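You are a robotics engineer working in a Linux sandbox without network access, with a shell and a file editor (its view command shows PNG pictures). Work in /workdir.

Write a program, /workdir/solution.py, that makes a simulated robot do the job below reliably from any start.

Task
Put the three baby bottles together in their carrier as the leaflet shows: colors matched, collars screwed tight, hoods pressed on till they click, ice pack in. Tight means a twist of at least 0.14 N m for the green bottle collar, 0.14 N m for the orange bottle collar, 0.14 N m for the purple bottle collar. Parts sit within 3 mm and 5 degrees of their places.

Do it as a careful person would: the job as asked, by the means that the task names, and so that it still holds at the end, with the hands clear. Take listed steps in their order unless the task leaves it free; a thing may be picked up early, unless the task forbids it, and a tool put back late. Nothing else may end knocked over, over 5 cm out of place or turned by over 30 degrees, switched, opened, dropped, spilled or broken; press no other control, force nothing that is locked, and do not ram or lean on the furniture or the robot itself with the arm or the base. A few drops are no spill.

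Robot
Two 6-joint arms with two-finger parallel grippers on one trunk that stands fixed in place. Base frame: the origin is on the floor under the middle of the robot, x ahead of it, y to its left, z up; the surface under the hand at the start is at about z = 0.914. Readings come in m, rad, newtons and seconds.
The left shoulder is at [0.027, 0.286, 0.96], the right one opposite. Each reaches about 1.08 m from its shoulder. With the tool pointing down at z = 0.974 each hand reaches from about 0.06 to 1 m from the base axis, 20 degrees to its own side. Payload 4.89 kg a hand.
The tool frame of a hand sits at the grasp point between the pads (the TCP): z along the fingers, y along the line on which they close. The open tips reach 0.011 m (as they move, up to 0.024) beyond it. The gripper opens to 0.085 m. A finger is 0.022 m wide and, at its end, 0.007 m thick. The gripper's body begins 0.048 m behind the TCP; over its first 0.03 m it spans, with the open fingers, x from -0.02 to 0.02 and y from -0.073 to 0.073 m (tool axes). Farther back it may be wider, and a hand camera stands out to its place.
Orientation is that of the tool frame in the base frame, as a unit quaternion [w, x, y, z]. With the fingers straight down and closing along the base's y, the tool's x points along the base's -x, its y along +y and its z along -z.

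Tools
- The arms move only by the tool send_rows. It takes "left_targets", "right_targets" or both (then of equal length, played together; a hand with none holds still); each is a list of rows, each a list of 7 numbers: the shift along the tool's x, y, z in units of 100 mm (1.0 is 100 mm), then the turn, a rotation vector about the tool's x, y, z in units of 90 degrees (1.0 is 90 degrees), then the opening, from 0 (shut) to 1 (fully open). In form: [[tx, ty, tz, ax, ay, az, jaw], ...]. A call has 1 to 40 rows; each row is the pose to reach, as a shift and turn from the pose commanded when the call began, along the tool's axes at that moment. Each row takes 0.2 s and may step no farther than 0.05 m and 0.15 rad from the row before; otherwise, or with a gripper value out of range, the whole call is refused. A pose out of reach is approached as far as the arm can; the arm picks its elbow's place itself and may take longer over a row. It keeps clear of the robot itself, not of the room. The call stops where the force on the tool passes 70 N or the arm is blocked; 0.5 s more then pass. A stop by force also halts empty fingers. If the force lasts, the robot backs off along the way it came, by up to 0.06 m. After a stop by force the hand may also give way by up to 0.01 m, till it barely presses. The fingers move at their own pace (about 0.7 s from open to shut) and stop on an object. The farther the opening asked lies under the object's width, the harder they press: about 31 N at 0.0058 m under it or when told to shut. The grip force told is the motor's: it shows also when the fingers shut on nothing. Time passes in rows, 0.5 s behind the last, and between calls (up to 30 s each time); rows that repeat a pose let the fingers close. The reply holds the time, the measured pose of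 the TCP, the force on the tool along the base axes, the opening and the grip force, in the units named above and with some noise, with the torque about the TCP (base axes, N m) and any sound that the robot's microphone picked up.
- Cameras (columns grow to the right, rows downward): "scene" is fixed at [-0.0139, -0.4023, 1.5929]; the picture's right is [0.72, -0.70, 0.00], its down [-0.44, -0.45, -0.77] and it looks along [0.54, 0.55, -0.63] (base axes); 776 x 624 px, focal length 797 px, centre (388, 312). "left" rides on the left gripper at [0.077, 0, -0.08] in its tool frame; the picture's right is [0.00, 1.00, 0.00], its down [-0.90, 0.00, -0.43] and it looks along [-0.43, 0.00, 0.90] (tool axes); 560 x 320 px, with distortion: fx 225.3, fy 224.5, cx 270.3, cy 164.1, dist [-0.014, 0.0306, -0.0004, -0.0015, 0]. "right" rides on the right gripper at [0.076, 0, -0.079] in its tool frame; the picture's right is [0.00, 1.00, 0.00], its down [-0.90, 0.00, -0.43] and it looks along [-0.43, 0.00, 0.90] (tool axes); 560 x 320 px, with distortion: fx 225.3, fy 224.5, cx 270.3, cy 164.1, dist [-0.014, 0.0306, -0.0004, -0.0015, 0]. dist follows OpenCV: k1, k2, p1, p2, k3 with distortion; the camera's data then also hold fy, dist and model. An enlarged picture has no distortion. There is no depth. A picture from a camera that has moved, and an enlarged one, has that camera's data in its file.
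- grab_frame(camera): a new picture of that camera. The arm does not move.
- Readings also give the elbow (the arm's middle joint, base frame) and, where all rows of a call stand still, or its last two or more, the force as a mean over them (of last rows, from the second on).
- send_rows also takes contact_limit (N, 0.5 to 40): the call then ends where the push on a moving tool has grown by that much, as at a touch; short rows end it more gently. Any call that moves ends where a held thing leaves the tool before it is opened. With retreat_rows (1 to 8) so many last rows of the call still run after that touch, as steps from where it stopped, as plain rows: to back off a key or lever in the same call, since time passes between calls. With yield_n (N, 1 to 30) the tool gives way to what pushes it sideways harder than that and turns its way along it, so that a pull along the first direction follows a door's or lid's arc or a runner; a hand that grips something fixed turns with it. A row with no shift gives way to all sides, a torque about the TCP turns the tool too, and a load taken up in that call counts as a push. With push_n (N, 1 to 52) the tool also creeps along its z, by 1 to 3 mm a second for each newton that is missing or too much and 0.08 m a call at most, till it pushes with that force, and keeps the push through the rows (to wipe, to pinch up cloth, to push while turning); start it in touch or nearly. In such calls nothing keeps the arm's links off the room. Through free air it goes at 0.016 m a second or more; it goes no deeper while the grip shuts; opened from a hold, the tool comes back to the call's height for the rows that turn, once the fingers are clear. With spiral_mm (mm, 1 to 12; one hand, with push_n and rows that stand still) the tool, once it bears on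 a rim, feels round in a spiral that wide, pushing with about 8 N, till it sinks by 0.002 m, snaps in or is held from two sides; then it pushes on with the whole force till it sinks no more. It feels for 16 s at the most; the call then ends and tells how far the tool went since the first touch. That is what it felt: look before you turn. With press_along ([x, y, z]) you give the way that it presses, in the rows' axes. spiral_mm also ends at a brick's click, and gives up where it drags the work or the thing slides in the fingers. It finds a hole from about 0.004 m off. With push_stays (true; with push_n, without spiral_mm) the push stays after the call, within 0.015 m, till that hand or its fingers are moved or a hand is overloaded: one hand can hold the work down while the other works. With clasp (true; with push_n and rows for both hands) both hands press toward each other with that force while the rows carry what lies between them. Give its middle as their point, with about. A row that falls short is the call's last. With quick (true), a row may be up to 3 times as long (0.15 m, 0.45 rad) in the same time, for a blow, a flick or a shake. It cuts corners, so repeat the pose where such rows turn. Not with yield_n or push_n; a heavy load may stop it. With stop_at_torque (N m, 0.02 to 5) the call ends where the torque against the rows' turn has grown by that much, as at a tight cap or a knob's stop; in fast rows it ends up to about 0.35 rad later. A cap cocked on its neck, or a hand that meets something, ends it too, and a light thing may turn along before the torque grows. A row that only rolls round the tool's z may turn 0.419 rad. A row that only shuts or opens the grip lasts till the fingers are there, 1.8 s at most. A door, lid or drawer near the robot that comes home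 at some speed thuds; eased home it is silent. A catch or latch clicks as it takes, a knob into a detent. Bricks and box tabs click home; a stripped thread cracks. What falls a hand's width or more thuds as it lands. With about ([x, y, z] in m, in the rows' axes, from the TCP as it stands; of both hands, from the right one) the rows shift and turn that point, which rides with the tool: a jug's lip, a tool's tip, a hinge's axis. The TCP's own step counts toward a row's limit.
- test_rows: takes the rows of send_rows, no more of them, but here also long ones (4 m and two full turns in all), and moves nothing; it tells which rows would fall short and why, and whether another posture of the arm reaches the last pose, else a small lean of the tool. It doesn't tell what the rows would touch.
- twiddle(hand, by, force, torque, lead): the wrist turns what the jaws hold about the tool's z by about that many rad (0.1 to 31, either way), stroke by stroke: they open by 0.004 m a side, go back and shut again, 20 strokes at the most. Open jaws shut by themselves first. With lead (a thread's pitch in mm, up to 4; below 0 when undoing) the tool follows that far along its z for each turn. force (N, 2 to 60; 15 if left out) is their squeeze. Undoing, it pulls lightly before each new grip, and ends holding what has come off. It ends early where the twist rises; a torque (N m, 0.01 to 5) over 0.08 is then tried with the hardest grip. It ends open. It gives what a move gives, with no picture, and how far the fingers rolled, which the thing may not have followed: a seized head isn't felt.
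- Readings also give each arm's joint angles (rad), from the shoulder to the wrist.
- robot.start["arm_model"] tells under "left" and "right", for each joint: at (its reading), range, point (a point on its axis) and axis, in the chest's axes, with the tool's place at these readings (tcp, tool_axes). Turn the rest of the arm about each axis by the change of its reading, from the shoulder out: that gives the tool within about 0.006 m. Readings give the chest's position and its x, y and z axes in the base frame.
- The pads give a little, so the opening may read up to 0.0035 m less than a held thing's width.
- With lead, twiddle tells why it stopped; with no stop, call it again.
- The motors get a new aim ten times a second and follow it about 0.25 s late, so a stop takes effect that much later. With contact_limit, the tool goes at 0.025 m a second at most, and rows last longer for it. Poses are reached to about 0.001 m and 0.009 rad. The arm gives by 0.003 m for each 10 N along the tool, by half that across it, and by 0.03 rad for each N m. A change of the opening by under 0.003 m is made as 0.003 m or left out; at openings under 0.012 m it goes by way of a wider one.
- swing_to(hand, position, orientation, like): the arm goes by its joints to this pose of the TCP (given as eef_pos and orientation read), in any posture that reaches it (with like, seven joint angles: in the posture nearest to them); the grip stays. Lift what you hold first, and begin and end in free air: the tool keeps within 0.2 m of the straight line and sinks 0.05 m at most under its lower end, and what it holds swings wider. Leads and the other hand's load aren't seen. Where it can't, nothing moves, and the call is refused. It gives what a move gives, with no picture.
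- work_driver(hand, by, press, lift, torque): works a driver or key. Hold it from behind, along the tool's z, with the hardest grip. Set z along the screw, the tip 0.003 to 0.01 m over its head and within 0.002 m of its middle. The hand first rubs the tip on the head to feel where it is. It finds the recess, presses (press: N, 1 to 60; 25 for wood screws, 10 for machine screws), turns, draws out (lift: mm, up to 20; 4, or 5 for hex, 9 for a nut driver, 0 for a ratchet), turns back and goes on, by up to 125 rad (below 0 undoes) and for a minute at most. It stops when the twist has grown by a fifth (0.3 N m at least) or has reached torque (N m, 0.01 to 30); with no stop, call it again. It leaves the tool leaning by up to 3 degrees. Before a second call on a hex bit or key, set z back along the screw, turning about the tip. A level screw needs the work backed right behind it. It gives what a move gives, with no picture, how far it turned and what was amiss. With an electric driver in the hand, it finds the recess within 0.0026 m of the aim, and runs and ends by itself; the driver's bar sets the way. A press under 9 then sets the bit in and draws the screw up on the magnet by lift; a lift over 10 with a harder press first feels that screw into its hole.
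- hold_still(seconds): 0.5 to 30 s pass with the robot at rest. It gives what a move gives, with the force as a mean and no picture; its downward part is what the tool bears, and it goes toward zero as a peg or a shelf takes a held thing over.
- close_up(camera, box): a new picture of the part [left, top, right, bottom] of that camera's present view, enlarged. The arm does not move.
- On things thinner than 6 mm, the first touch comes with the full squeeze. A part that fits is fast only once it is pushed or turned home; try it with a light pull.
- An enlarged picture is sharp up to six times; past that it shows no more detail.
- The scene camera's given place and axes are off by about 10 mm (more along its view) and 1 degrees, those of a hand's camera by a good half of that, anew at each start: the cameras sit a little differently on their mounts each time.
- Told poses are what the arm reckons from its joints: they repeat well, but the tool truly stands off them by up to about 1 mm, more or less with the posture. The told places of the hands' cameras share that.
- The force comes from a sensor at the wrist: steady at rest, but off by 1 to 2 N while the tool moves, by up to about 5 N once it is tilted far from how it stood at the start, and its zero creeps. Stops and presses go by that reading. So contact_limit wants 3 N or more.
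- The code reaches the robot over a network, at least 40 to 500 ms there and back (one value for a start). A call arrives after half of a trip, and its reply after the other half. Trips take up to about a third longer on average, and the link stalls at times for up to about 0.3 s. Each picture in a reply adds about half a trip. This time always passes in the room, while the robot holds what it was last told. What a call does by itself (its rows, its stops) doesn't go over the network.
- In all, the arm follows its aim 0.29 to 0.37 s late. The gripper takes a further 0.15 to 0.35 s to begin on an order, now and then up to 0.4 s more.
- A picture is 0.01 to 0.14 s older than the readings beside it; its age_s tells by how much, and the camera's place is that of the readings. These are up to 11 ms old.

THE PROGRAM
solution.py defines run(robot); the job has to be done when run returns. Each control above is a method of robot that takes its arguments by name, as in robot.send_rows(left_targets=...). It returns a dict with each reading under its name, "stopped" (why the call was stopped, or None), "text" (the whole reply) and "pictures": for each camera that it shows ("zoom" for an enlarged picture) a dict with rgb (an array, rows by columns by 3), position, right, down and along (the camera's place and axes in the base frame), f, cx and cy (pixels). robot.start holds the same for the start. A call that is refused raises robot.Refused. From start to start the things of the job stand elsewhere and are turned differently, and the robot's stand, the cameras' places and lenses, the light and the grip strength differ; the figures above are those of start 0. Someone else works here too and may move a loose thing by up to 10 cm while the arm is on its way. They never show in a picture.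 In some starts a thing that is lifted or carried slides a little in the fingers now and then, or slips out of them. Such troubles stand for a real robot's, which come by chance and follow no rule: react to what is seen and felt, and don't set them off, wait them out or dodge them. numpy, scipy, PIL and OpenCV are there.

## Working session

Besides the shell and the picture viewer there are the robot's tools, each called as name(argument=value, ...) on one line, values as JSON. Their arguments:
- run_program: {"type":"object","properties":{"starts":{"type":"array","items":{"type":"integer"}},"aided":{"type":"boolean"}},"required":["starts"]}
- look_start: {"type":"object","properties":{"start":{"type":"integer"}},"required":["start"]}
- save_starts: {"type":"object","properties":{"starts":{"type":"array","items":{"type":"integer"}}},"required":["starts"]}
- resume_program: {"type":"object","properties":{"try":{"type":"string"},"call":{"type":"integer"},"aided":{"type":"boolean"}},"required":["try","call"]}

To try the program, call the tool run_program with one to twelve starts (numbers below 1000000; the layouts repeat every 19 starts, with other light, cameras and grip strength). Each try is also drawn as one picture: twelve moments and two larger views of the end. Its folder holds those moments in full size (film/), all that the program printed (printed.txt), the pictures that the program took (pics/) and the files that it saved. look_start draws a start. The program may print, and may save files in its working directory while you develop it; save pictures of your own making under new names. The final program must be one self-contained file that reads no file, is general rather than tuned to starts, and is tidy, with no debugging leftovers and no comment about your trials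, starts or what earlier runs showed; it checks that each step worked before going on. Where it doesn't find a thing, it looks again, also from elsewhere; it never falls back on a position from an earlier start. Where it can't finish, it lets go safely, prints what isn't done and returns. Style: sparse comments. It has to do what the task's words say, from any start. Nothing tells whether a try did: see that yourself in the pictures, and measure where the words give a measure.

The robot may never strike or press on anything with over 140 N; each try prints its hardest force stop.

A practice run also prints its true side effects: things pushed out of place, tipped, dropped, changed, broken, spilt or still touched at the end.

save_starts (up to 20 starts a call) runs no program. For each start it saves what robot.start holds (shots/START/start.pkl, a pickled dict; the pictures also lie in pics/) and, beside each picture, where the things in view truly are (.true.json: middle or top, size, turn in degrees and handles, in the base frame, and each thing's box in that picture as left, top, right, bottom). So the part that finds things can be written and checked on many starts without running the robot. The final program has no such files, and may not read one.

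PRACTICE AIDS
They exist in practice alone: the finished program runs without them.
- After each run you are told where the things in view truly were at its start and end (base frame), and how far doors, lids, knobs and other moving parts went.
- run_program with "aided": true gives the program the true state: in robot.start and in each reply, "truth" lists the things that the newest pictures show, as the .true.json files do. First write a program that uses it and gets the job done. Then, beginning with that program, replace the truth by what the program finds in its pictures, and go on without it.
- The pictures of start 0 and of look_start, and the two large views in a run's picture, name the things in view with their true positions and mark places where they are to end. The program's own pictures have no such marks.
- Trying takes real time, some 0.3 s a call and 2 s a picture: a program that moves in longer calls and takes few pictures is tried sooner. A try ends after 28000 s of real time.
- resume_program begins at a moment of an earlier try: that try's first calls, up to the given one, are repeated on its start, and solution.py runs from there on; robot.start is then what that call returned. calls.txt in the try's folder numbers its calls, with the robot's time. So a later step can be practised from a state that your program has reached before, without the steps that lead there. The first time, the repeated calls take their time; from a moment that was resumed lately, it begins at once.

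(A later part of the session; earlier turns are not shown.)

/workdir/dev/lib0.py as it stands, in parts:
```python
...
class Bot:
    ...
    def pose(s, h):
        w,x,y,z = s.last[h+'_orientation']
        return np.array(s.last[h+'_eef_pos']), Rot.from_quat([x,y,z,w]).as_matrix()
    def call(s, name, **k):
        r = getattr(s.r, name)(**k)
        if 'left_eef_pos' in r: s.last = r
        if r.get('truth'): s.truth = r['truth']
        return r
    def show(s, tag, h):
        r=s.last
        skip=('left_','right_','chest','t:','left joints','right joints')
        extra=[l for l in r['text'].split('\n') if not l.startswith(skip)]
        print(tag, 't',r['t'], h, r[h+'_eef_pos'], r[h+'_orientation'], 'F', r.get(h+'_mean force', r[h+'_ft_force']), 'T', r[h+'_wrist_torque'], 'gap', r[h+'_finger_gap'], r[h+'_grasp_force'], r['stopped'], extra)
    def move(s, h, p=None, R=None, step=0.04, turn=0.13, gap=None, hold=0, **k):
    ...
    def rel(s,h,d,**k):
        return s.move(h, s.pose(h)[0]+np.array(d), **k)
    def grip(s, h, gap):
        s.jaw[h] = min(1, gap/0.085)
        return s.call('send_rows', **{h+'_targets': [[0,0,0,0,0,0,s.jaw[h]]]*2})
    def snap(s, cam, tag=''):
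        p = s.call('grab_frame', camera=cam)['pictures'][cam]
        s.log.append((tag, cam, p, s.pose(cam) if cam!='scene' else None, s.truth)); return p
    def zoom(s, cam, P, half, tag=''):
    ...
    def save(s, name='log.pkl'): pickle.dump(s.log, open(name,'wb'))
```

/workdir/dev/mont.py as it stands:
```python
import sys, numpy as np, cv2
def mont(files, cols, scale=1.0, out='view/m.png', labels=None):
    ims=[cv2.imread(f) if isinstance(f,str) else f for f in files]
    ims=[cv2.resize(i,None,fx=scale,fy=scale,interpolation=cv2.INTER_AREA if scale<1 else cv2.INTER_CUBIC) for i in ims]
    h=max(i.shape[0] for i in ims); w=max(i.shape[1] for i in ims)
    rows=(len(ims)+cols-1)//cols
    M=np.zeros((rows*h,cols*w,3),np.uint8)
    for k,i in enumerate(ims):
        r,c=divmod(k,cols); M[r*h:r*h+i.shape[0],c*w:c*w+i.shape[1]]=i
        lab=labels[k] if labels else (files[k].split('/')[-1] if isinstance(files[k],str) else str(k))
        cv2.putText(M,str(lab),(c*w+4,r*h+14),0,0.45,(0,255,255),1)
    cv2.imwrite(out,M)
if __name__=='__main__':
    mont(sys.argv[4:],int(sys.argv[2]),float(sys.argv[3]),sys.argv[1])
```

resume_program(try="005_start8", call=142, aided=true)

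```text
start 8: the program ran to its end; ended at 362 s after 83 calls; force stops 0; side effects: tb bottle purple is still touched; tb collar purple is still touched; picture: runs/008_start8/film.png
truly, at the start (base frame, m): bottle carrier middle [0.501, 0.156, 0.932], turned -77.0 degrees; green travel bottle middle [0.556, 0.395, 0.969], turned -108.0 degrees; vent tube middle [0.494, 0.54, 0.977], turned -85.0 degrees; bottle nipple middle [0.346, 0.058, 0.934], turned -71.0 degrees; orange travel bottle middle [0.639, 0.325, 0.969], turned -80.0 degrees; vent tube middle [0.548, 0.544, 0.977], turned -85.0 degrees; bottle nipple middle [0.529, -0.019, 0.934], turned -104.0 degrees; purple travel bottle middle [0.391, 0.393, 0.969], turned -68.0 degrees; vent tube middle [0.603, 0.549, 0.977], turned -85.0 degrees; bottle nipple middle [0.597, -0.02, 0.934], turned -100.0 degrees; ice pack middle [0.413, 0.518, 0.951], turned -75.0 degrees; green bottle collar middle [0.638, -0.091, 0.924], turned -60.0 degrees; green bottle hood middle [0.543, -0.198, 0.937], turned -110.0 degrees; orange bottle collar middle [0.449, -0.124, 0.924], turned -116.0 degrees; orange bottle hood middle [0.628, -0.195, 0.937], turned -70.0 degrees; purple bottle collar middle [0.529, -0.118, 0.924], turned -76.0 degrees
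truly, at the end (base frame, m): bottle carrier middle [0.501, 0.156, 0.932], turned -77.0 degrees; green travel bottle middle [0.468, 0.228, 0.975], turned -94.0 degrees; vent tube middle [0.468, 0.228, 0.994], turned -72.0 degrees; bottle nipple middle [0.468, 0.228, 1.052], turned -58.0 degrees; orange travel bottle middle [0.485, 0.151, 0.975], turned -67.0 degrees; vent tube middle [0.486, 0.152, 0.994], turned -72.0 degrees; bottle nipple middle [0.486, 0.152, 1.052], turned -91.0 degrees; purple travel bottle middle [0.503, 0.076, 0.975], turned -96.0 degrees; vent tube middle [0.504, 0.076, 0.994], turned -112.0 degrees; bottle nipple middle [0.504, 0.077, 1.052], turned -116.0 degrees; ice pack middle [0.413, 0.518, 0.951], turned -75.0 degrees; green bottle collar middle [0.638, -0.091, 0.924], turned -60.0 degrees; orange bottle collar middle [0.449, -0.124, 0.924], turned -116.0 degrees; orange bottle hood middle [0.628, -0.195, 0.937], turned -70.0 degrees; purple bottle collar middle [0.503, 0.076, 1.031], turned 80.0 degrees; purple bottle hood middle [0.393, -0.208, 0.937], turned -117.0 degrees
truly, parts that move: serving drawer slides from 0 (shut) to 430 (open) mm: 0 at the start, 0 to 0 on the way, 0 at the end
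03, 0.076, 0.975], -72.0, 0), ('purple blar', [0.503, 0.076, 1.031], 104.0, 0)]
turn 0.06 {'push_n': 25} t 326.0 right [0.5038, 0.0769, 1.0287] [0.007, -0.464, 0.886, 0.003] F [-0.7, 0.7, 24.2] T [-0.2, -0.13, 0.05] gap 0.0432 21.6 None []
  mean T [-0.187 -0.133  0.   ]
    [('bottle cier', [0.501, 0.156, 0.932], -77.0, 0), ('purple ttle', [0.503, 0.076, 0.975], -75.0, 0), ('purple blar', [0.503, 0.076, 1.031], 100.0, 0)]
turn 0.06 {'push_n': 25} t 331.5 right [0.5038, 0.0769, 1.0287] [0.007, -0.438, 0.899, 0.003] F [-1.0, 0.3, 26.6] T [-0.11, -0.05, 0.06] gap 0.0432 21.4 None []
  mean T [-0.107 -0.067  0.007]
    [('bottle cier', [0.501, 0.156, 0.932], -77.0, 0), ('purple ttle', [0.503, 0.076, 0.975], -79.0, 0), ('purple blar', [0.503, 0.076, 1.031], 97.0, 0)]
turn 0.06 {'push_n': 25} t 336.8 right [0.504, 0.077, 1.0287] [0.007, -0.409, 0.913, 0.002] F [-0.9, 1.0, 25.3] T [-0.08, 0.07, 0.07] gap 0.0432 21.8 None []
  mean T [-0.07  0.03  0.  ]
    [('bottle cier', [0.501, 0.156, 0.932], -77.0, 0), ('purple ttle', [0.503, 0.076, 0.975], -82.0, 0), ('purple blar', [0.503, 0.076, 1.031], 93.0, 0)]
turn 0.06 {'push_n': 25} t 342.1 right [0.5042, 0.0771, 1.0287] [0.008, -0.383, 0.924, 0.004] F [-0.5, 0.4, 24.5] T [-0.29, -0.09, 0.04] gap 0.0435 21.7 None []
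  mean T [-0.32  -0.11  -0.013]
    [('bottle cier', [0.501, 0.156, 0.932], -77.0, 0), ('purple ttle', [0.503, 0.076, 0.975], -86.0, 0), ('purple blar', [0.503, 0.076, 1.031], 90.0, 0)]
turn 0.06 {'push_n': 25} t 347.4 right [0.5042, 0.0775, 1.0287] [0.008, -0.357, 0.934, 0.002] F [-0.7, 0.5, 25.1] T [-0.14, -0.1, 0.04] gap 0.0435 22.9 None []
  mean T [-0.133 -0.063 -0.017]
    [('bottle cier', [0.501, 0.156, 0.932], -77.0, 0), ('purple ttle', [0.503, 0.076, 0.975], -89.0, 0), ('purple blar', [0.503, 0.076, 1.031], 87.0, 0)]
turn 0.06 {'push_n': 25} t 352.9 right [0.5043, 0.0773, 1.0287] [0.007, -0.326, 0.945, 0.003] F [0.0, -0.1, 24.8] T [-0.08, 0.01, 0.08] gap 0.0435 21.6 None []
  mean T [-0.083 -0.013  0.007]
    [('bottle cier', [0.501, 0.156, 0.932], -77.0, 0), ('purple ttle', [0.503, 0.077, 0.975], -93.0, 0), ('purple blar', [0.503, 0.076, 1.031], 83.0, 0)]
turn 0.06 {'push_n': 25} t 358.1 right [0.5044, 0.0771, 1.0287] [0.007, -0.298, 0.954, 0.004] F [0.3, 0.9, 26.2] T [-0.16, -0.25, 0.06] gap 0.0435 22.3 None []
  mean T [-0.157 -0.26   0.   ]
    [('bottle cier', [0.501, 0.156, 0.932], -77.0, 0), ('purple ttle', [0.503, 0.076, 0.975], -96.0, 0), ('purple blar', [0.503, 0.076, 1.031], 80.0, 0)]
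```

```bash
cd /workdir; sed "s/('bottle cier', //; s/\[\"stopped.*//" runs/008_start8/printed.txt | cut -c1-330 | head -24
```

```text
shut t 227.4 right [0.5028, 0.0762, 1.0481] [0.002, 0.768, -0.64, 0.002] F [-0.24, 1.46, 0.4] T [-0.21, -0.03, 0.0] gap 0.0435 23.7 None []
    [[0.501, 0.156, 0.932], -77.0, 0), ('purple ttle', [0.503, 0.075, 0.975], -54.0, 0), ('purple blar', [0.503, 0.075, 1.036], -63.0, 0)]
pushed t 229.8 right [0.5027, 0.0767, 1.0477] [0.0, 0.768, -0.64, 0.002] F [-1.16, 0.41, 20.1] T [-0.35, 0.15, -0.01] gap 0.0435 23.7 None []
turn 3.0 {'push_n': 25, 'stop_at_torque': 0.08} t 241.7 right [0.5032, 0.076, 1.0462] [0.004, 0.583, 0.812, 0.001] F [-1.3, -0.8, 23.7] T [-0.18, 0.19, 0.0] gap 0.0435 24.2 None []
    [[0.501, 0.156, 0.932], -77.0, 0), ('purple ttle', [0.503, 0.076, 0.975], -57.0, 0), ('purple blar', [0.503, 0.076, 1.034], 125.0, 0)]
shut t 253.6 right [0.5027, 0.076, 1.0469] [0.002, 0.766, -0.643, -0.002] F [0.62, 0.02, 0.96] T [-0.01, 0.11, 0.02] gap 0.0447 23.5 None []
    [[0.501, 0.156, 0.932], -77.0, 0), ('purple ttle', [0.503, 0.076, 0.975], -57.0, 0), ('purple blar', [0.502, 0.076, 1.035], 125.0, 0)]
pushed t 256.0 right [0.503, 0.0761, 1.0461] [-0.004, 0.766, -0.643, 0.0] F [0.43, -0.51, 20.22] T [-0.02, 0.02, 0.01] gap 0.0447 24.3 None []
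turn 3.0 {'push_n': 25, 'stop_at_torque': 0.08} t 264.2 right [0.5031, 0.0769, 1.0438] [0.001, 0.589, 0.808, 0.003] F [-0.7, 0.8, 25.0] T [-0.08, -0.02, 0.01] gap 0.0447 24.1 None []
    [[0.501, 0.156, 0.932], -77.0, 0), ('purple ttle', [0.503, 0.077, 0.975], -60.0, 0), ('purple blar', [0.503, 0.077, 1.033], -47.0, 0)]
shut t 276.4 right [0.5027, 0.0754, 1.0448] [0.002, 0.767, -0.641, 0.003] F [-1.07, 0.24, 1.53] T [-0.03, -0.13, 0.0] gap 0.0447 23.8 None []
    [[0.501, 0.156, 0.932], -77.0, 0), ('purple ttle', [0.502, 0.076, 0.975], -60.0, 0), ('purple blar', [0.503, 0.076, 1.033], -48.0, 0)]
pushed t 278.8 right [0.5029, 0.0758, 1.0443] [0.0, 0.767, -0.642, 0.004] F [-2.88, -0.94, 20.16] T [-0.17, 0.0, -0.01] gap 0.0447 23.7 None []
turn 3.0 {'push_n': 25, 'stop_at_torque': 0.08} t 291.0 right [0.5037, 0.0761, 1.0424] [0.002, 0.586, 0.811, 0.0] F [-0.6, 2.2, 23.4] T [-0.11, 0.01, 0.02] gap 0.0447 24.4 None []
    [[0.501, 0.156, 0.932], -77.0, 0), ('purple ttle', [0.504, 0.076, 0.975], -64.0, 0), ('purple blar', [0.504, 0.075, 1.031], 141.0, 0)]
shut t 303.3 right [0.5032, 0.0753, 1.0426] [-0.001, 0.767, -0.642, 0.001] F [-0.35, 1.07, 1.33] T [-0.14, -0.08, 0.01] gap 0.0445 23.7 None []
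    [[0.501, 0.156, 0.932], -77.0, 0), ('purple ttle', [0.502, 0.074, 0.975], -64.0, 1), ('purple blar', [0.503, 0.074, 1.032], 141.0, 1)]
pushed t 305.7 right [0.5026, 0.0757, 1.0368] [-0.004, 0.767, -0.642, 0.002] F [-2.61, -0.62, 16.97] T [-0.22, 0.0, 0.01] gap 0.0432 21.8 None []
turn 3.0 {'push_n': 25, 'stop_at_torque': 0.08} t 308.0 right [0.5033, 0.076, 1.0291] [0.002, -0.565, 0.825, 0.002] F [-0.9, 1.2, 2.1] T [-0.22, -0.19, -0.01] gap 0.0432 21.5 stopped in row 7 (right hand): the torque grew by the amount asked; the commanded pose is now the measured one ['stopped in row 7 (right hand): the torque 
    [[0.501, 0.156, 0.932], -77.0, 0), ('purple ttle', [0.503, 0.075, 0.975], -63.0, 0), ('purple blar', [0.503, 0.075, 1.031], 114.0, 0)]
turn 0.06 {'push_n': 25} t 309.8 right [0.5034, 0.0765, 1.0288] [0.004, -0.542, 0.841, 0.002] F [-1.8, -1.3, 23.8] T [-0.12, 0.01, 0.07] gap 0.0432 21.7 None []
  mean T [-0.097 -0.05   0.013]
    [[0.501, 0.156, 0.932], -77.0, 0), ('purple ttle', [0.503, 0.075, 0.975], -66.0, 0), ('purple blar', [0.503, 0.076, 1.031], 111.0, 0)]
turn 0.06 {'push_n': 25} t 315.1 right [0.5036, 0.0769, 1.0288] [0.005, -0.516, 0.857, 0.003] F [-0.9, 0.3, 25.4] T [-0.12, -0.08, 0.07] gap 0.0432 22.1 None []
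```

```bash
cd /workdir; cat > dev/kin.py <<'E'
import numpy as np
from scipy.spatial.transform import Rotation as Rot
def spin(a, t):
    K = np.array([[0, -a[2], a[1]], [a[2], 0, -a[0]], [-a[1], a[0], 0]])
    return np.eye(3) + np.sin(t) * K + (1 - np.cos(t)) * K @ K
class Chain:
    def __init__(s, start, side):
        m = start['arm_model'][side]; C = np.array(start['chest axes']); o = np.array(start['chest position'])
        s.use=[0,1,3,4,5,6]
        s.q0 = np.array(m['at'])[s.use]; s.lim = np.array(m['range'])[s.use]
        s.pt = np.array(m['point'])[s.use] @ C + o; s.ax = np.array(m['axis'])[s.use] @ C
        s.ax/=np.linalg.norm(s.ax,axis=1)[:,None]
        s.tcp = np.array(m['tcp']) @ C + o; s.R = Rot.from_matrix((np.array(m['tool_axes']) @ C).T).as_matrix()
    def fk(s, q):
        R, t, P, A = np.eye(3), np.zeros(3), [], []
        for p, a, d in zip(s.pt, s.ax, q - s.q0):
            P.append(R @ p + t); A.append(R @ a)
            R = R @ spin(a, d); t = P[-1] - R @ p
        return R @ s.tcp + t, R @ s.R, np.array(P), np.array(A)
    def ik(s, p, R, q, n=40):
        q = np.array(q, float)
        for _ in range(n):
            p1, R1, P, A = s.fk(q)
            e = np.r_[p - p1, 0.3*Rot.from_matrix(R @ R1.T).as_rotvec()]
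            if np.abs(e).max() < 3e-4:
                return q
            J = np.c_[np.cross(A, p1 - P), 0.3*A].T
            d = J.T @ np.linalg.solve(J @ J.T + 1e-5 * np.eye(6), e)
            q = q + d * min(1, 0.5 / np.abs(d).max())
        return None
DOWN = np.diag([-1.0, 1.0, -1.0])
def down(yaw=0.0, pitch=0.0): return Rot.from_euler('z', yaw).as_matrix() @ DOWN @ Rot.from_rotvec([0, pitch, 0]).as_matrix()
def level(yaw, dip): return down(yaw+np.pi, np.pi/2-dip)
E
cat > dev/t_kin.py <<'E'
import sys,pickle,json; sys.path.insert(0,'dev')
from kin import *
np.set_printoptions(precision=2,suppress=True,linewidth=200)
def truth(s):
    seen={}
    for c in ['scene','left','right']:
        for t in json.load(open(f'shots/{s}/pics/000_{c}.true.json'))['things']: seen[(t['name'],tuple(t['centre']))]=t
    return list(seen.values())
if __name__=='__main__':
  print(level(0,0.1))
  for s in range(19):
    st=pickle.load(open(f'shots/{s}/start.pkl','rb')); T=truth(s); K={h:Chain(st,h) for h in ('left','right')}
    car=[t for t in T if 'carrier' in t['name']][0]; cy=np.radians(car['yaw']); ex=np.array([np.cos(cy),np.sin(cy),0]); ey=np.array([-ex[1],ex[0],0])
    ice=[t for t in T if 'ice' in t['name']][0]
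    W=[np.array(car['centre'])+ex*0.078*k-ey*0.016 for k in (-1,0,1)]
    print(s,car['centre'][:2],car['yaw'],'ice',ice['centre'][:2],'R over green',[ (lambda q: None if q is None else round(float(q[2]),2))(K['right'].ik(np.r_[W[0][:2],z],down(),K['right'].q0)) for z in (1.045,1.11)],end=' ')
    for k in (0,2):
      for dip in (0.1,):
        R=level(cy+np.pi/2,dip); p=np.r_[W[k][:2],0.98]-0.008*R[:,2]
        q=K['right'].ik(p,R,[1.0,0.3,1.5,3.3,-0.5,0])
        print('|',None if q is None else q,end=' ')
    print()
E
python3 dev/t_kin.py
```

```text
[[ 0.1 -0.   1. ]
 [-0.  -1.  -0. ]
 [ 1.   0.  -0.1]]
0 [0.525, 0.189] -64.0 ice [0.398, 0.537] R over green [0.79, 0.57] | [ 1.01  0.64  1.46  6.69 -2.13  0.06] | [ 0.74  0.44  1.8   6.84 -1.86  0.03] 
1 [0.512, 0.196] -84.0 ice [0.467, 0.499] R over green [0.65, 0.36] | [ 1.11  0.87  1.04  6.44 -2.57  0.16] | [ 0.96  0.55  1.62  6.72 -2.42  0.11] 
2 [0.503, 0.172] -79.0 ice [0.416, 0.557] R over green [0.84, 0.63] | [ 1.09  1.96 -1.27  5.24 -2.47  0.13] | [ 0.9   0.46  1.76  6.8  -2.27  0.09] 
3 [0.506, 0.194] -112.0 ice [0.476, 0.522] R over green [0.51, None] | None | [ 1.11  1.86 -0.9   4.77 -3.01  0.9 ] 
4 [0.523, 0.181] -83.0 ice [0.374, 0.548] R over green [0.7, 0.44] | [ 1.08  1.9  -1.12  5.32 -2.53  0.14] | [ 0.91  0.52  1.66  6.75 -2.36  0.1 ] 
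5 [0.529, 0.182] -73.0 ice [0.399, 0.565] R over green [0.75, 0.51] | [ 1.04  1.98 -1.32  5.23 -2.31  0.09] | [ 0.82  0.46  1.75  6.81 -2.09  0.06] 
6 [0.584, 0.177] -76.0 ice [0.363, 0.394] R over green [0.53, None] | [ 0.98  1.93 -1.21  5.3  -2.3   0.09] | [ 0.76  0.52  1.66  6.78 -2.08  0.06] 
7 [0.57, 0.163] -96.0 ice [0.377, 0.529] R over green [0.5, None] | [ 1.03  1.75 -0.76  5.46 -2.7   0.21] | [ 0.92  0.63  1.48  6.63 -2.59  0.16] 
8 [0.501, 0.156] -77.0 ice [0.413, 0.518] R over green [0.93, 0.73] | [ 1.08  2.   -1.37  5.18 -2.42  0.11] | [ 0.86  0.41  1.83  6.83 -2.2   0.07] 
9 [0.536, 0.18] -111.0 ice [0.517, 0.531] R over green [0.46, None] | None | [ 1.05  1.89 -1.05  4.96 -2.96  0.58] 
10 [0.509, 0.168] -107.0 ice [0.465, 0.537] R over green [0.68, 0.41] | None | [ 1.07  0.76  1.27  6.29 -2.91  0.44] 
11 [0.488, 0.202] -94.0 ice [0.404, 0.56] R over green [0.63, 0.32] | [ 1.16  1.72 -0.7   5.44 -2.78  0.27] | [ 1.07  0.64  1.46  6.58 -2.7   0.21] 
12 [0.567, 0.202] -80.0 ice [0.405, 0.544] R over green [0.37, None] | [ 1.03  0.87  1.04  6.47 -2.42  0.12] | [ 0.85  0.57  1.57  6.73 -2.24  0.08] 
13 [0.56, 0.172] -105.0 ice [0.365, 0.517] R over green [0.42, None] | None | [ 0.99  0.75  1.27  6.42 -2.81  0.3 ] 
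14 [0.537, 0.2] -74.0 ice [0.377, 0.401] R over green [0.61, 0.28] | [ 1.05  1.94 -1.22  5.29 -2.34  0.1 ] | [ 0.84  0.51  1.68  6.78 -2.13  0.06] 
15 [0.493, 0.161] -113.0 ice [0.46, 0.535] R over green [0.75, 0.52] | None | [ 1.1   0.93  1.04  5.69 -3.02  0.99] 
16 [0.558, 0.189] -91.0 ice [0.394, 0.535] R over green [0.42, None] | [ 1.06  1.76 -0.8   5.47 -2.64  0.18] | [ 0.93  0.62  1.49  6.65 -2.51  0.14] 
17 [0.472, 0.175] -78.0 ice [0.369, 0.496] R over green [0.91, 0.72] | [ 1.14  1.97 -1.31  5.21 -2.49  0.13] | [ 0.95  0.44  1.8   6.81 -2.3   0.09] 
18 [0.488, 0.193] -80.0 ice [0.391, 0.525] R over green [0.77, 0.54] | [ 1.13  1.92 -1.17  5.28 -2.52  0.14] | [ 0.96  0.49  1.7   6.77 -2.35  0.1 ] 
```

```bash
cd /workdir; cat > dev/t_kin2.py <<'E'
import sys; sys.path.insert(0,'dev')
from t_kin import *
for s in range(19):
    st=pickle.load(open(f'shots/{s}/start.pkl','rb')); T=truth(s); K={h:Chain(st,h) for h in ('left','right')}
    car=[t for t in T if 'carrier' in t['name']][0]; cy=np.radians(car['yaw']); ex=np.array([np.cos(cy),np.sin(cy),0]); ey=np.array([-ex[1],ex[0],0])
    W=[np.array(car['centre'])+ex*0.078*k-ey*0.016 for k in (-1,0,1)]
    print(s,car['yaw'],end=' ')
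    for k in (0,1,2):
        R=level(cy+np.pi/2,0.1); p=np.r_[W[k][:2],0.98]-0.008*R[:,2]
        q=K['left'].ik(p,R,[0.4,0.0,2.2,0.6,-2,0])
        print('|',None if q is None else q,end=' ')
    print()
E
python3 dev/t_kin2.py
cat > dev/e5.py <<'E'
def run(robot):
    b=Bot(robot); rad=np.radians; b.last=b.call('hold_still',seconds=0.5); b.jaw['right']=0
    st=pickle.load(open('/workdir/shots/8/start.pkl','rb')) if 'arm_model' not in robot.start else robot.start
    K=Chain(st,'left')
    def tr(): 
        b.snap('right'); print('   ',[(t['name'][:8]+t['name'][-3:],t['centre'],t['yaw'],t['tilt']) for t in b.truth if (abs(t['centre'][1]-0.076)<0.01 and 'purple' in t['name']) or 'carrier' in t['name']])
    p0=b.pose('right')[0]; yaw=rad(13)
    b.grip('right',0.056)
    R=level(yaw,0.1); z=R[:,2]; C=np.r_[p0[:2],0.98]
    p=C-0.12*z+[0,0,0.13]
    q=K.ik(p,R,[0.4,0.0,2.2,0.6,-2,0]); print(q)
    x,y,zz,w=Rot.from_matrix(R).as_quat()
    b.call('swing_to',hand='left',position=p.tolist(),orientation=[w,x,y,zz],like=np.insert(q,2,0).tolist()); b.show('swung','left'); print(b.last['left_joint angles'])
    b.snap('left'); b.snap('scene')
    b.move('left',C-0.10*z+[0,0,0.02],R,gap=0.062,step=0.025); b.show('pre','left'); b.snap('left'); b.zoom('scene',C+[-0.05,0,0.05],0.15)
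    b.move('left',C-0.06*z,R,step=0.02,hold=1); b.show('pre','left'); b.snap('left')
    b.move('left',C-0.008*z,R,step=0.01,contact_limit=8); b.show('in','left'); b.snap('left'); b.snap('right'); b.zoom('scene',C+[-0.05,0,0.05],0.15)
    b.grip('left',0); b.show('hold','left'); tr()
    for a in (1.0,-1.0,1.6,-1.6):
        r=b.call('test_rows',right_targets=[[0,0,0,0,0,a/(np.pi/2),0.66]]); print(a,r['text'])
    b.save()
E
cat dev/lib0.py dev/kin.py dev/e5.py > solution.py
```

```text
0 -64.0 | [ 0.55  0.12  2.24  0.6  -2.57  0.16] | [ 0.66  0.3   2.01  0.51 -2.68  0.2 ] | [ 0.74  0.46  1.77  0.39 -2.75  0.24] 
1 -84.0 | [ 0.2  -0.13  2.48  0.68 -1.88  0.03] | [ 0.49  0.05  2.31  0.68 -2.16  0.07] | [ 0.68  0.21  2.12  0.62 -2.35  0.1 ] 
2 -79.0 | [ 0.42 -0.04  2.41  0.68 -2.18  0.07] | [ 0.63  0.14  2.21  0.64 -2.39  0.11] | [ 0.76  0.31  2.    0.56 -2.52  0.14] 
3 -112.0 | [-0.37 -0.17  2.52  0.64 -0.82 -0.09] | [-0.04 -0.17  2.52  0.67 -1.15 -0.04] | [ 0.33 -0.09  2.45  0.69 -1.51 -0.01] 
4 -83.0 | [ 0.28 -0.06  2.43  0.69 -1.97  0.04] | [ 0.53  0.11  2.25  0.66 -2.22  0.08] | [ 0.69  0.26  2.05  0.6  -2.38  0.11] 
5 -73.0 | [ 0.45  0.04  2.33  0.66 -2.31  0.09] | [ 0.61  0.22  2.12  0.6  -2.47  0.13] | [ 0.72  0.38  1.89  0.51 -2.58  0.16] 
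6 -76.0 | [ 0.34  0.11  2.25  0.67 -2.16  0.07] | [ 0.52  0.26  2.05  0.61 -2.33  0.1 ] | [ 0.65  0.41  1.84  0.52 -2.45  0.12] 
7 -96.0 | [ 0.07  0.    2.37  0.7  -1.53 -0.  ] | [ 0.34  0.1   2.26  0.69 -1.8   0.02] | [ 0.56  0.22  2.11  0.65 -2.02  0.05] 
8 -77.0 | [ 0.52  0.02  2.36  0.66 -2.31  0.09] | [ 0.69  0.19  2.15  0.61 -2.48  0.13] | [ 0.8   0.36  1.92  0.52 -2.59  0.16] 
9 -111.0 | [-0.25 -0.07  2.44  0.67 -0.96 -0.07] | [ 0.05 -0.07  2.43  0.69 -1.25 -0.03] | [ 0.36  0.    2.37  0.7  -1.56 -0.  ] 
10 -107.0 | [-0.16 -0.16  2.51  0.67 -1.11 -0.05] | [ 0.19 -0.09  2.46  0.69 -1.47 -0.01] | [ 0.51  0.02  2.35  0.7  -1.78  0.02] 
11 -94.0 | [-0.08 -0.29  2.59  0.63 -1.43 -0.01] | [ 0.34 -0.11  2.47  0.69 -1.84  0.03] | [ 0.62  0.06  2.3   0.68 -2.12  0.06] 
12 -80.0 | [ 0.21  0.01  2.36  0.69 -1.95  0.04] | [ 0.44  0.16  2.19  0.66 -2.18  0.07] | [ 0.6   0.31  1.99  0.59 -2.34  0.1 ] 
13 -105.0 | [-0.12 -0.03  2.4   0.69 -1.2  -0.04] | [ 0.18  0.02  2.35  0.7  -1.49 -0.01] | [ 0.44  0.11  2.25  0.69 -1.75  0.02] 
14 -74.0 | [ 0.36  0.01  2.36  0.68 -2.2   0.07] | [ 0.55  0.18  2.16  0.63 -2.39  0.11] | [ 0.68  0.34  1.95  0.54 -2.52  0.14] 
15 -113.0 | [-0.24 -0.18  2.52  0.65 -0.93 -0.07] | [ 0.11 -0.15  2.5   0.68 -1.28 -0.03] | [ 0.46 -0.05  2.42  0.7  -1.63  0.01] 
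16 -91.0 | [ 0.06 -0.05  2.42  0.7  -1.61  0.  ] | [ 0.35  0.07  2.29  0.69 -1.9   0.03] | [ 0.56  0.21  2.13  0.65 -2.11  0.06] 
17 -78.0 | [ 0.49 -0.09  2.45  0.66 -2.26  0.08] | [ 0.69  0.12  2.25  0.63 -2.46  0.13] | [ 0.82  0.29  2.03  0.55 -2.59  0.16] 
18 -80.0 | [ 0.34 -0.13  2.49  0.67 -2.08  0.06] | [ 0.59  0.07  2.29  0.66 -2.33  0.1 ] | [ 0.75  0.24  2.09  0.59 -2.49  0.13] 
```

resume_program(try="005_start8", call=142, aided=true)

```text
start 8: the program crashed; ended at 228 s after 7 calls; force stops 0; side effects: none; picture: runs/009_start8/film.png
truly, at the start (base frame, m): bottle carrier middle [0.501, 0.156, 0.932], turned -77.0 degrees; green travel bottle middle [0.556, 0.395, 0.969], turned -108.0 degrees; vent tube middle [0.494, 0.54, 0.977], turned -85.0 degrees; bottle nipple middle [0.346, 0.058, 0.934], turned -71.0 degrees; orange travel bottle middle [0.639, 0.325, 0.969], turned -80.0 degrees; vent tube middle [0.548, 0.544, 0.977], turned -85.0 degrees; bottle nipple middle [0.529, -0.019, 0.934], turned -104.0 degrees; purple travel bottle middle [0.391, 0.393, 0.969], turned -68.0 degrees; vent tube middle [0.603, 0.549, 0.977], turned -85.0 degrees; bottle nipple middle [0.597, -0.02, 0.934], turned -100.0 degrees; ice pack middle [0.413, 0.518, 0.951], turned -75.0 degrees; green bottle collar middle [0.638, -0.091, 0.924], turned -60.0 degrees; green bottle hood middle [0.543, -0.198, 0.937], turned -110.0 degrees; orange bottle collar middle [0.449, -0.124, 0.924], turned -116.0 degrees; orange bottle hood middle [0.628, -0.195, 0.937], turned -70.0 degrees; purple bottle collar middle [0.529, -0.118, 0.924], turned -76.0 degrees
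truly, at the end (base frame, m): bottle carrier middle [0.501, 0.156, 0.932], turned -77.0 degrees; green travel bottle middle [0.468, 0.228, 0.975], turned -94.0 degrees; vent tube middle [0.467, 0.228, 0.994], turned -72.0 degrees; bottle nipple middle [0.468, 0.228, 1.052], turned -58.0 degrees; orange travel bottle middle [0.485, 0.151, 0.975], turned -67.0 degrees; vent tube middle [0.485, 0.152, 0.994], turned -72.0 degrees; bottle nipple middle [0.486, 0.152, 1.052], turned -91.0 degrees; purple travel bottle middle [0.503, 0.075, 0.975], turned -54.0 degrees; vent tube middle [0.503, 0.076, 0.994], turned -71.0 degrees; bottle nipple middle [0.502, 0.076, 1.052], turned -75.0 degrees; ice pack middle [0.413, 0.518, 0.951], turned -75.0 degrees; green bottle collar middle [0.638, -0.091, 0.924], turned -60.0 degrees; green bottle hood middle [0.543, -0.198, 0.937], turned -110.0 degrees; orange bottle collar middle [0.449, -0.124, 0.924], turned -116.0 degrees; orange bottle hood middle [0.628, -0.195, 0.937], turned -70.0 degrees; purple bottle collar middle [0.503, 0.075, 1.036], turned -63.0 degrees
[ 1.04483031  0.1869184   1.74064075  0.02826207 -2.82679187  0.31315625]
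swung t 225.7 left [0.3869, 0.0491, 1.1217] [-0.074, 0.737, 0.082, 0.667] F [1.5, 2.5, -1.5] T [0.0, -0.25, -0.32] gap 0.04 0.0 None []
[1.044, 0.182, 0.0, 1.747, 0.038, -2.822, 0.305]
pre t 228.1 left [0.4057, 0.0533, 1.01] [-0.078, 0.736, 0.086, 0.667] F [1.3, 2.6, -1.0] T [0.0, -0.19, -0.3] gap 0.062 0.0 None []
Traceback (most recent call last):
  File "solution.py", line 101, in run
    b.move('left',C-0.10*z+[0,0,0.02],R,gap=0.062,step=0.025); b.show('pre','left'); b.snap('left'); b.zoom('scene',C+[-0.05,0,0.05],0.15)
                                                                                                     ~~~~~~^^^^^^^^^^^^^^^^^^^^^^^^^^^^^^^
  File "solution.py", line 44, in zoom
    c=s.r.start['pictures']['scene']; o=c['position']; A=np.array([c['right'],c['down'],c['along']]); f=c['f']; cx,cy=c['cx'],c['cy']; W,H=776,624
      ~~~~~~~~~~~~~~~~~~~~~^^^^^^^^^
KeyError: 'scene'
```

```bash
cd /workdir; sed -i "s/c=s.r.start\['pictures'\]\['scene'\]; /c=pickle.load(open('\/workdir\/shots\/8\/start.pkl','rb'))['pictures']['scene']; /" dev/lib0.py
python3 - <<'E'
s=open('dev/e5.py').read()
s=s.replace("    b.save()\n","""    b.save()
    b.grip('right',0); b.show('shut','right'); tr()
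    r=b.call('twiddle',hand='right',by=14,force=20,torque=0.2,lead=3); b.show('tw','right'); b.show('tw','left'); tr(); b.snap('left')
    b.save()
""")
open('dev/e5.py','w').write(s)
E
cat dev/lib0.py dev/kin.py dev/e5.py > solution.py
```

```text
(no output)
```

resume_program(try="005_start8", call=142, aided=true)

```text
start 8: the program ran to its end; ended at 305 s after 25 calls; force stops 0; side effects: tb bottle purple is still touched; picture: runs/010_start8/film.png
truly, at the start (base frame, m): bottle carrier middle [0.501, 0.156, 0.932], turned -77.0 degrees; green travel bottle middle [0.556, 0.395, 0.969], turned -108.0 degrees; vent tube middle [0.494, 0.54, 0.977], turned -85.0 degrees; bottle nipple middle [0.346, 0.058, 0.934], turned -71.0 degrees; orange travel bottle middle [0.639, 0.325, 0.969], turned -80.0 degrees; vent tube middle [0.548, 0.544, 0.977], turned -85.0 degrees; bottle nipple middle [0.529, -0.019, 0.934], turned -104.0 degrees; purple travel bottle middle [0.391, 0.393, 0.969], turned -68.0 degrees; vent tube middle [0.603, 0.549, 0.977], turned -85.0 degrees; bottle nipple middle [0.597, -0.02, 0.934], turned -100.0 degrees; ice pack middle [0.413, 0.518, 0.951], turned -75.0 degrees; green bottle collar middle [0.638, -0.091, 0.924], turned -60.0 degrees; green bottle hood middle [0.543, -0.198, 0.937], turned -110.0 degrees; orange bottle collar middle [0.449, -0.124, 0.924], turned -116.0 degrees; orange bottle hood middle [0.628, -0.195, 0.937], turned -70.0 degrees; purple bottle collar middle [0.529, -0.118, 0.924], turned -76.0 degrees
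truly, at the end (base frame, m): bottle carrier middle [0.501, 0.156, 0.932], turned -77.0 degrees; green travel bottle middle [0.468, 0.228, 0.975], turned -94.0 degrees; vent tube middle [0.467, 0.228, 0.994], turned -72.0 degrees; bottle nipple middle [0.468, 0.228, 1.052], turned -58.0 degrees; orange travel bottle middle [0.485, 0.151, 0.975], turned -67.0 degrees; vent tube middle [0.485, 0.152, 0.994], turned -72.0 degrees; bottle nipple middle [0.486, 0.152, 1.052], turned -91.0 degrees; purple travel bottle middle [0.503, 0.075, 0.975], turned -54.0 degrees; vent tube middle [0.502, 0.076, 0.995], turned -71.0 degrees; bottle nipple middle [0.502, 0.076, 1.053], turned -75.0 degrees; ice pack middle [0.413, 0.518, 0.951], turned -75.0 degrees; green bottle collar middle [0.638, -0.091, 0.924], turned -60.0 degrees; green bottle hood middle [0.543, -0.198, 0.937], turned -110.0 degrees; orange bottle collar middle [0.449, -0.124, 0.924], turned -116.0 degrees; orange bottle hood middle [0.628, -0.195, 0.937], turned -70.0 degrees; purple bottle collar middle [0.503, 0.075, 1.032], turned 138.0 degrees
[ 1.04483031  0.1869184   1.74064075  0.02826207 -2.82679187  0.31315625]
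swung t 225.7 left [0.3873, 0.0493, 1.1222] [-0.076, 0.737, 0.084, 0.666] F [1.4, 2.9, -1.5] T [-0.02, -0.24, -0.37] gap 0.04 0.0 None []
[1.044, 0.185, 0.0, 1.74, 0.026, -2.824, 0.314]
pre t 228.1 left [0.4056, 0.0534, 1.0097] [-0.077, 0.737, 0.084, 0.667] F [1.3, 2.2, -0.5] T [-0.02, -0.12, -0.28] gap 0.062 0.0 None []
pre t 230.3 left [0.4451, 0.0618, 0.986] [-0.076, 0.737, 0.084, 0.666] F [0.2, 2.9, -1.0] T [-0.03, -0.21, -0.38] gap 0.062 0.1 None []
in t 233.5 left [0.4936, 0.0731, 0.9811] [-0.076, 0.737, 0.083, 0.666] F [0.3, 1.6, -1.5] T [-0.01, -0.27, -0.21] gap 0.062 0.1 None []
hold t 236.8 left [0.4934, 0.0731, 0.9811] [-0.076, 0.737, 0.084, 0.666] F [0.0, 1.51, -1.31] T [-0.01, -0.27, -0.19] gap 0.0512 24.0 None []
    [('bottle cier', [0.501, 0.156, 0.932], -77.0, 0), ('purple ttle', [0.503, 0.075, 0.975], -54.0, 0), ('purple blar', [0.503, 0.075, 1.036], -63.0, 0)]
1.0 right hand would fall short: row 1 (row 1: the arm would meet the other arm; short by 0.0 m and 0.995 rad; another posture of the arm reaches the last pose)
-1.0 every row is in reach
1.6 right hand would fall short: row 1 (row 1: the arm would meet the other arm; short by 0.0 m and 1.588 rad; another posture of the arm reaches the last pose)
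-1.6 every row is in reach
shut t 240.2 right [0.5026, 0.0758, 1.0483] [-0.001, -0.113, 0.994, -0.003] F [-0.2, -0.92, 1.8] T [-0.1, -0.14, -0.01] gap 0.0435 23.1 None []
    [('bottle cier', [0.501, 0.156, 0.932], -77.0, 0), ('purple ttle', [0.503, 0.076, 0.975], -54.0, 0), ('purple blar', [0.503, 0.076, 1.036], -63.0, 0)]
tw t 304.8 right [0.5028, 0.0752, 1.0451] [0.002, -0.291, 0.957, 0.004] F [-0.89, 0.19, 0.23] T [-0.02, -0.1, 0.0] gap 0.0648 0.0 None ['fingers rolled: 9.076', 'strokes: 7']
tw t 304.8 left [0.4931, 0.0732, 0.9812] [-0.075, 0.737, 0.084, 0.667] F [1.21, 2.18, -0.43] T [-0.04, -0.17, -0.31] gap 0.0512 23.5 None ['fingers rolled: 9.076', 'strokes: 7']
    [('bottle cier', [0.501, 0.156, 0.932], -77.0, 0), ('purple ttle', [0.503, 0.075, 0.975], -54.0, 0), ('purple blar', [0.503, 0.075, 1.032], 138.0, 0)]
```

```bash
cd /workdir; python3 - <<'E'
import pickle,sys,glob,cv2; sys.path.insert(0,'dev')
from mont import mont
L=pickle.load(open('runs/010_start8/log.pkl','rb'))
print([(i,l[1]) for i,l in enumerate(L)])
ims=[l[2]['rgb'][:,:,::-1] for l in L]
mont([ims[i] for i in (3,7)],2,1,'view/a.png')
mont([ims[i] for i in (2,4,5,6,8,len(L)-1)],3,1,'view/b.png')
E
```

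```text
[(0, 'left'), (1, 'scene'), (2, 'left'), (3, 'scene'), (4, 'left'), (5, 'left'), (6, 'right'), (7, 'scene'), (8, 'right'), (9, 'right'), (10, 'right'), (11, 'left')]
```

View /workdir/view/a.png

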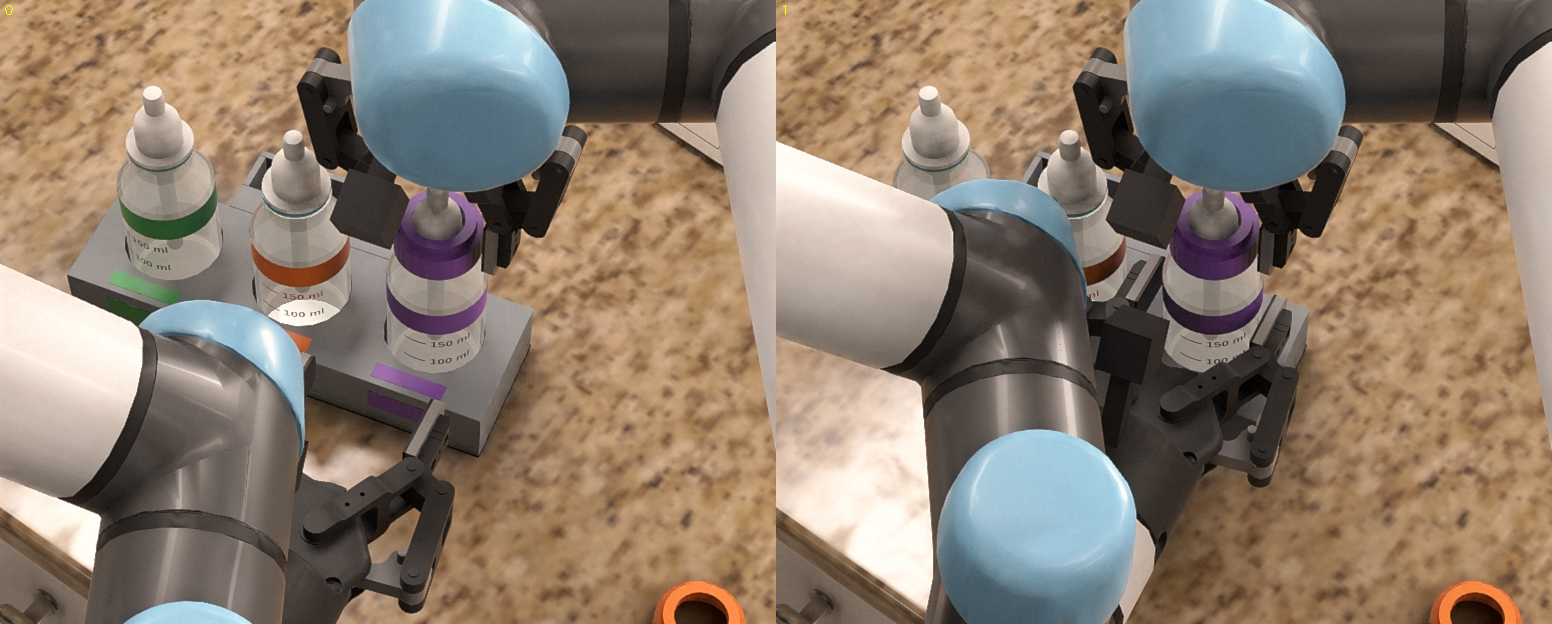

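View /workdir/view/b.png

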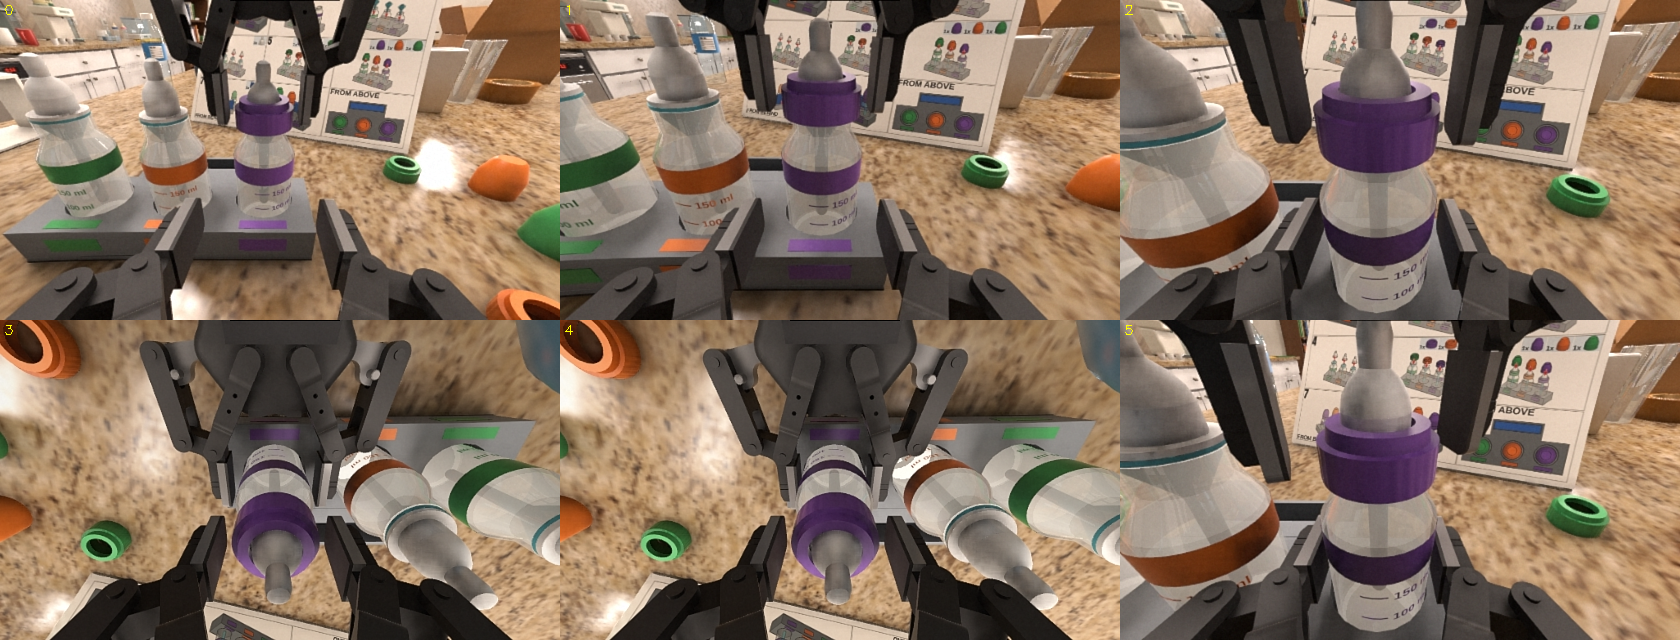

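```bash
cd /workdir; tail -3 runs/010_start8/calls.txt; cat > dev/e6.py <<'E'
def run(robot):
    b=Bot(robot); rad=np.radians; b.last=b.call('hold_still',seconds=0.5); b.jaw['left']=0
    def tr(n='collar'): 
        b.snap('right'); print('   ',[(t['name'][:8]+t['name'][-3:],t['centre'],t['yaw'],t['tilt']) for t in b.truth if (abs(t['centre'][1]-0.076)<0.01 and 'purple' in t['name']) or 'carrier' in t['name']])
    def st(tag):
        r=b.last; R=b.pose('right')[1]
        print(tag,'t',r['t'],'yaw',round(np.degrees(np.arctan2(-R[1,0],-R[0,0])),2),'q6',r['right_joint angles'][6],'TR',r['right_wrist_torque'],'TL',r['left_wrist_torque'],r['right_finger_gap'],(r['stopped'] or '')[:50],[l for l in r['text'].split('\n') if 'sound' in l or 'heard' in l])
    p0=b.pose('right')[0]
    def turn(a,n,**k):
        b.call('send_rows',right_targets=[[0,0,0,0,0,a*i/n/(np.pi/2),0] for i in range(1,n+1)],**k); st(f'turn {a} {k}')
    b.move('right',p0,down(rad(60))); b.grip('right',0); st('shut'); tr()
    for t in (0.08,0.14,0.2,0.2):
        turn(0.4,20,stop_at_torque=t); b.call('hold_still',seconds=1); st('  rest')
    tr()
    for t in (0.1,0.15):
        turn(-0.2,10,stop_at_torque=t); b.call('hold_still',seconds=1); st('  rest')
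    tr()
    r=b.call('twiddle',hand='right',by=3,force=20,torque=0.22,lead=3); print(r['text'][-300:]); print([k for k in r if k not in robot.start]); st('tw'); tr()
    b.move('right',p0,down(rad(60))); b.grip('right',0); st('shut')
    for t in (0.14,0.2,0.25,0.3,0.4):
        turn(0.2,10,stop_at_torque=t); b.call('hold_still',seconds=1); st('  rest')
    tr()
    b.grip('right',0.06); b.grip('left',0.062)
    b.rel('right',[0,0,0.09]); R=b.pose('left')[1]; b.rel('left',-0.07*R[:,2]); b.rel('left',[0,0,0.03]-0.03*R[:,2])
    b.move('right',[0.45,-0.1,1.14],down())
    b.zoom('left',[0.503,0.076,1.02],0.065,'side'); b.zoom('left',[0.485,0.152,1.02],0.065,'side')
    h='right'; c=[0.393,-0.208]
    b.move(h,[*c,1.1],gap=0.06); b.move(h,[*c,0.98]); b.move(h,[*c,0.939],step=0.02,hold=1); b.grip(h,0); b.show('hood',h); b.snap(h,'held hood')
    b.move(h,[*c,1.14]); b.move(h,[0.503,0.0758,1.12],down(rad(13)),hold=1); b.zoom('left',[0.503,0.076,1.08],0.065,'side')
    b.move(h,[0.503,0.0758,1.08],hold=1); b.move(h,[0.503,0.0758,1.055],step=0.004,contact_limit=5); b.show('hood down',h); tr()
    b.grip(h,0.06); b.rel(h,[0,0,0.055]); b.grip(h,0); tr();  b.zoom('left',[0.503,0.076,1.05],0.04,'side')
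    b.rel(h,[0,0,-0.02],step=0.004,contact_limit=4); b.show('touch',h)
    for f in (8,14,20,26,32,40,50):
        b.call('send_rows',right_targets=[[0,0,0,0,0,0,0]]*6,push_n=f); b.show(f'push {f}',h)
    b.rel(h,[0,0,0.04]); tr(); b.zoom('left',[0.503,0.076,1.05],0.04,'side')
    b.save()
E
cat dev/lib0.py dev/kin.py dev/e6.py > solution.py
```

```text
165 304.8 s twiddle
166 305.0 s grab_frame
167 305.3 s grab_frame
```

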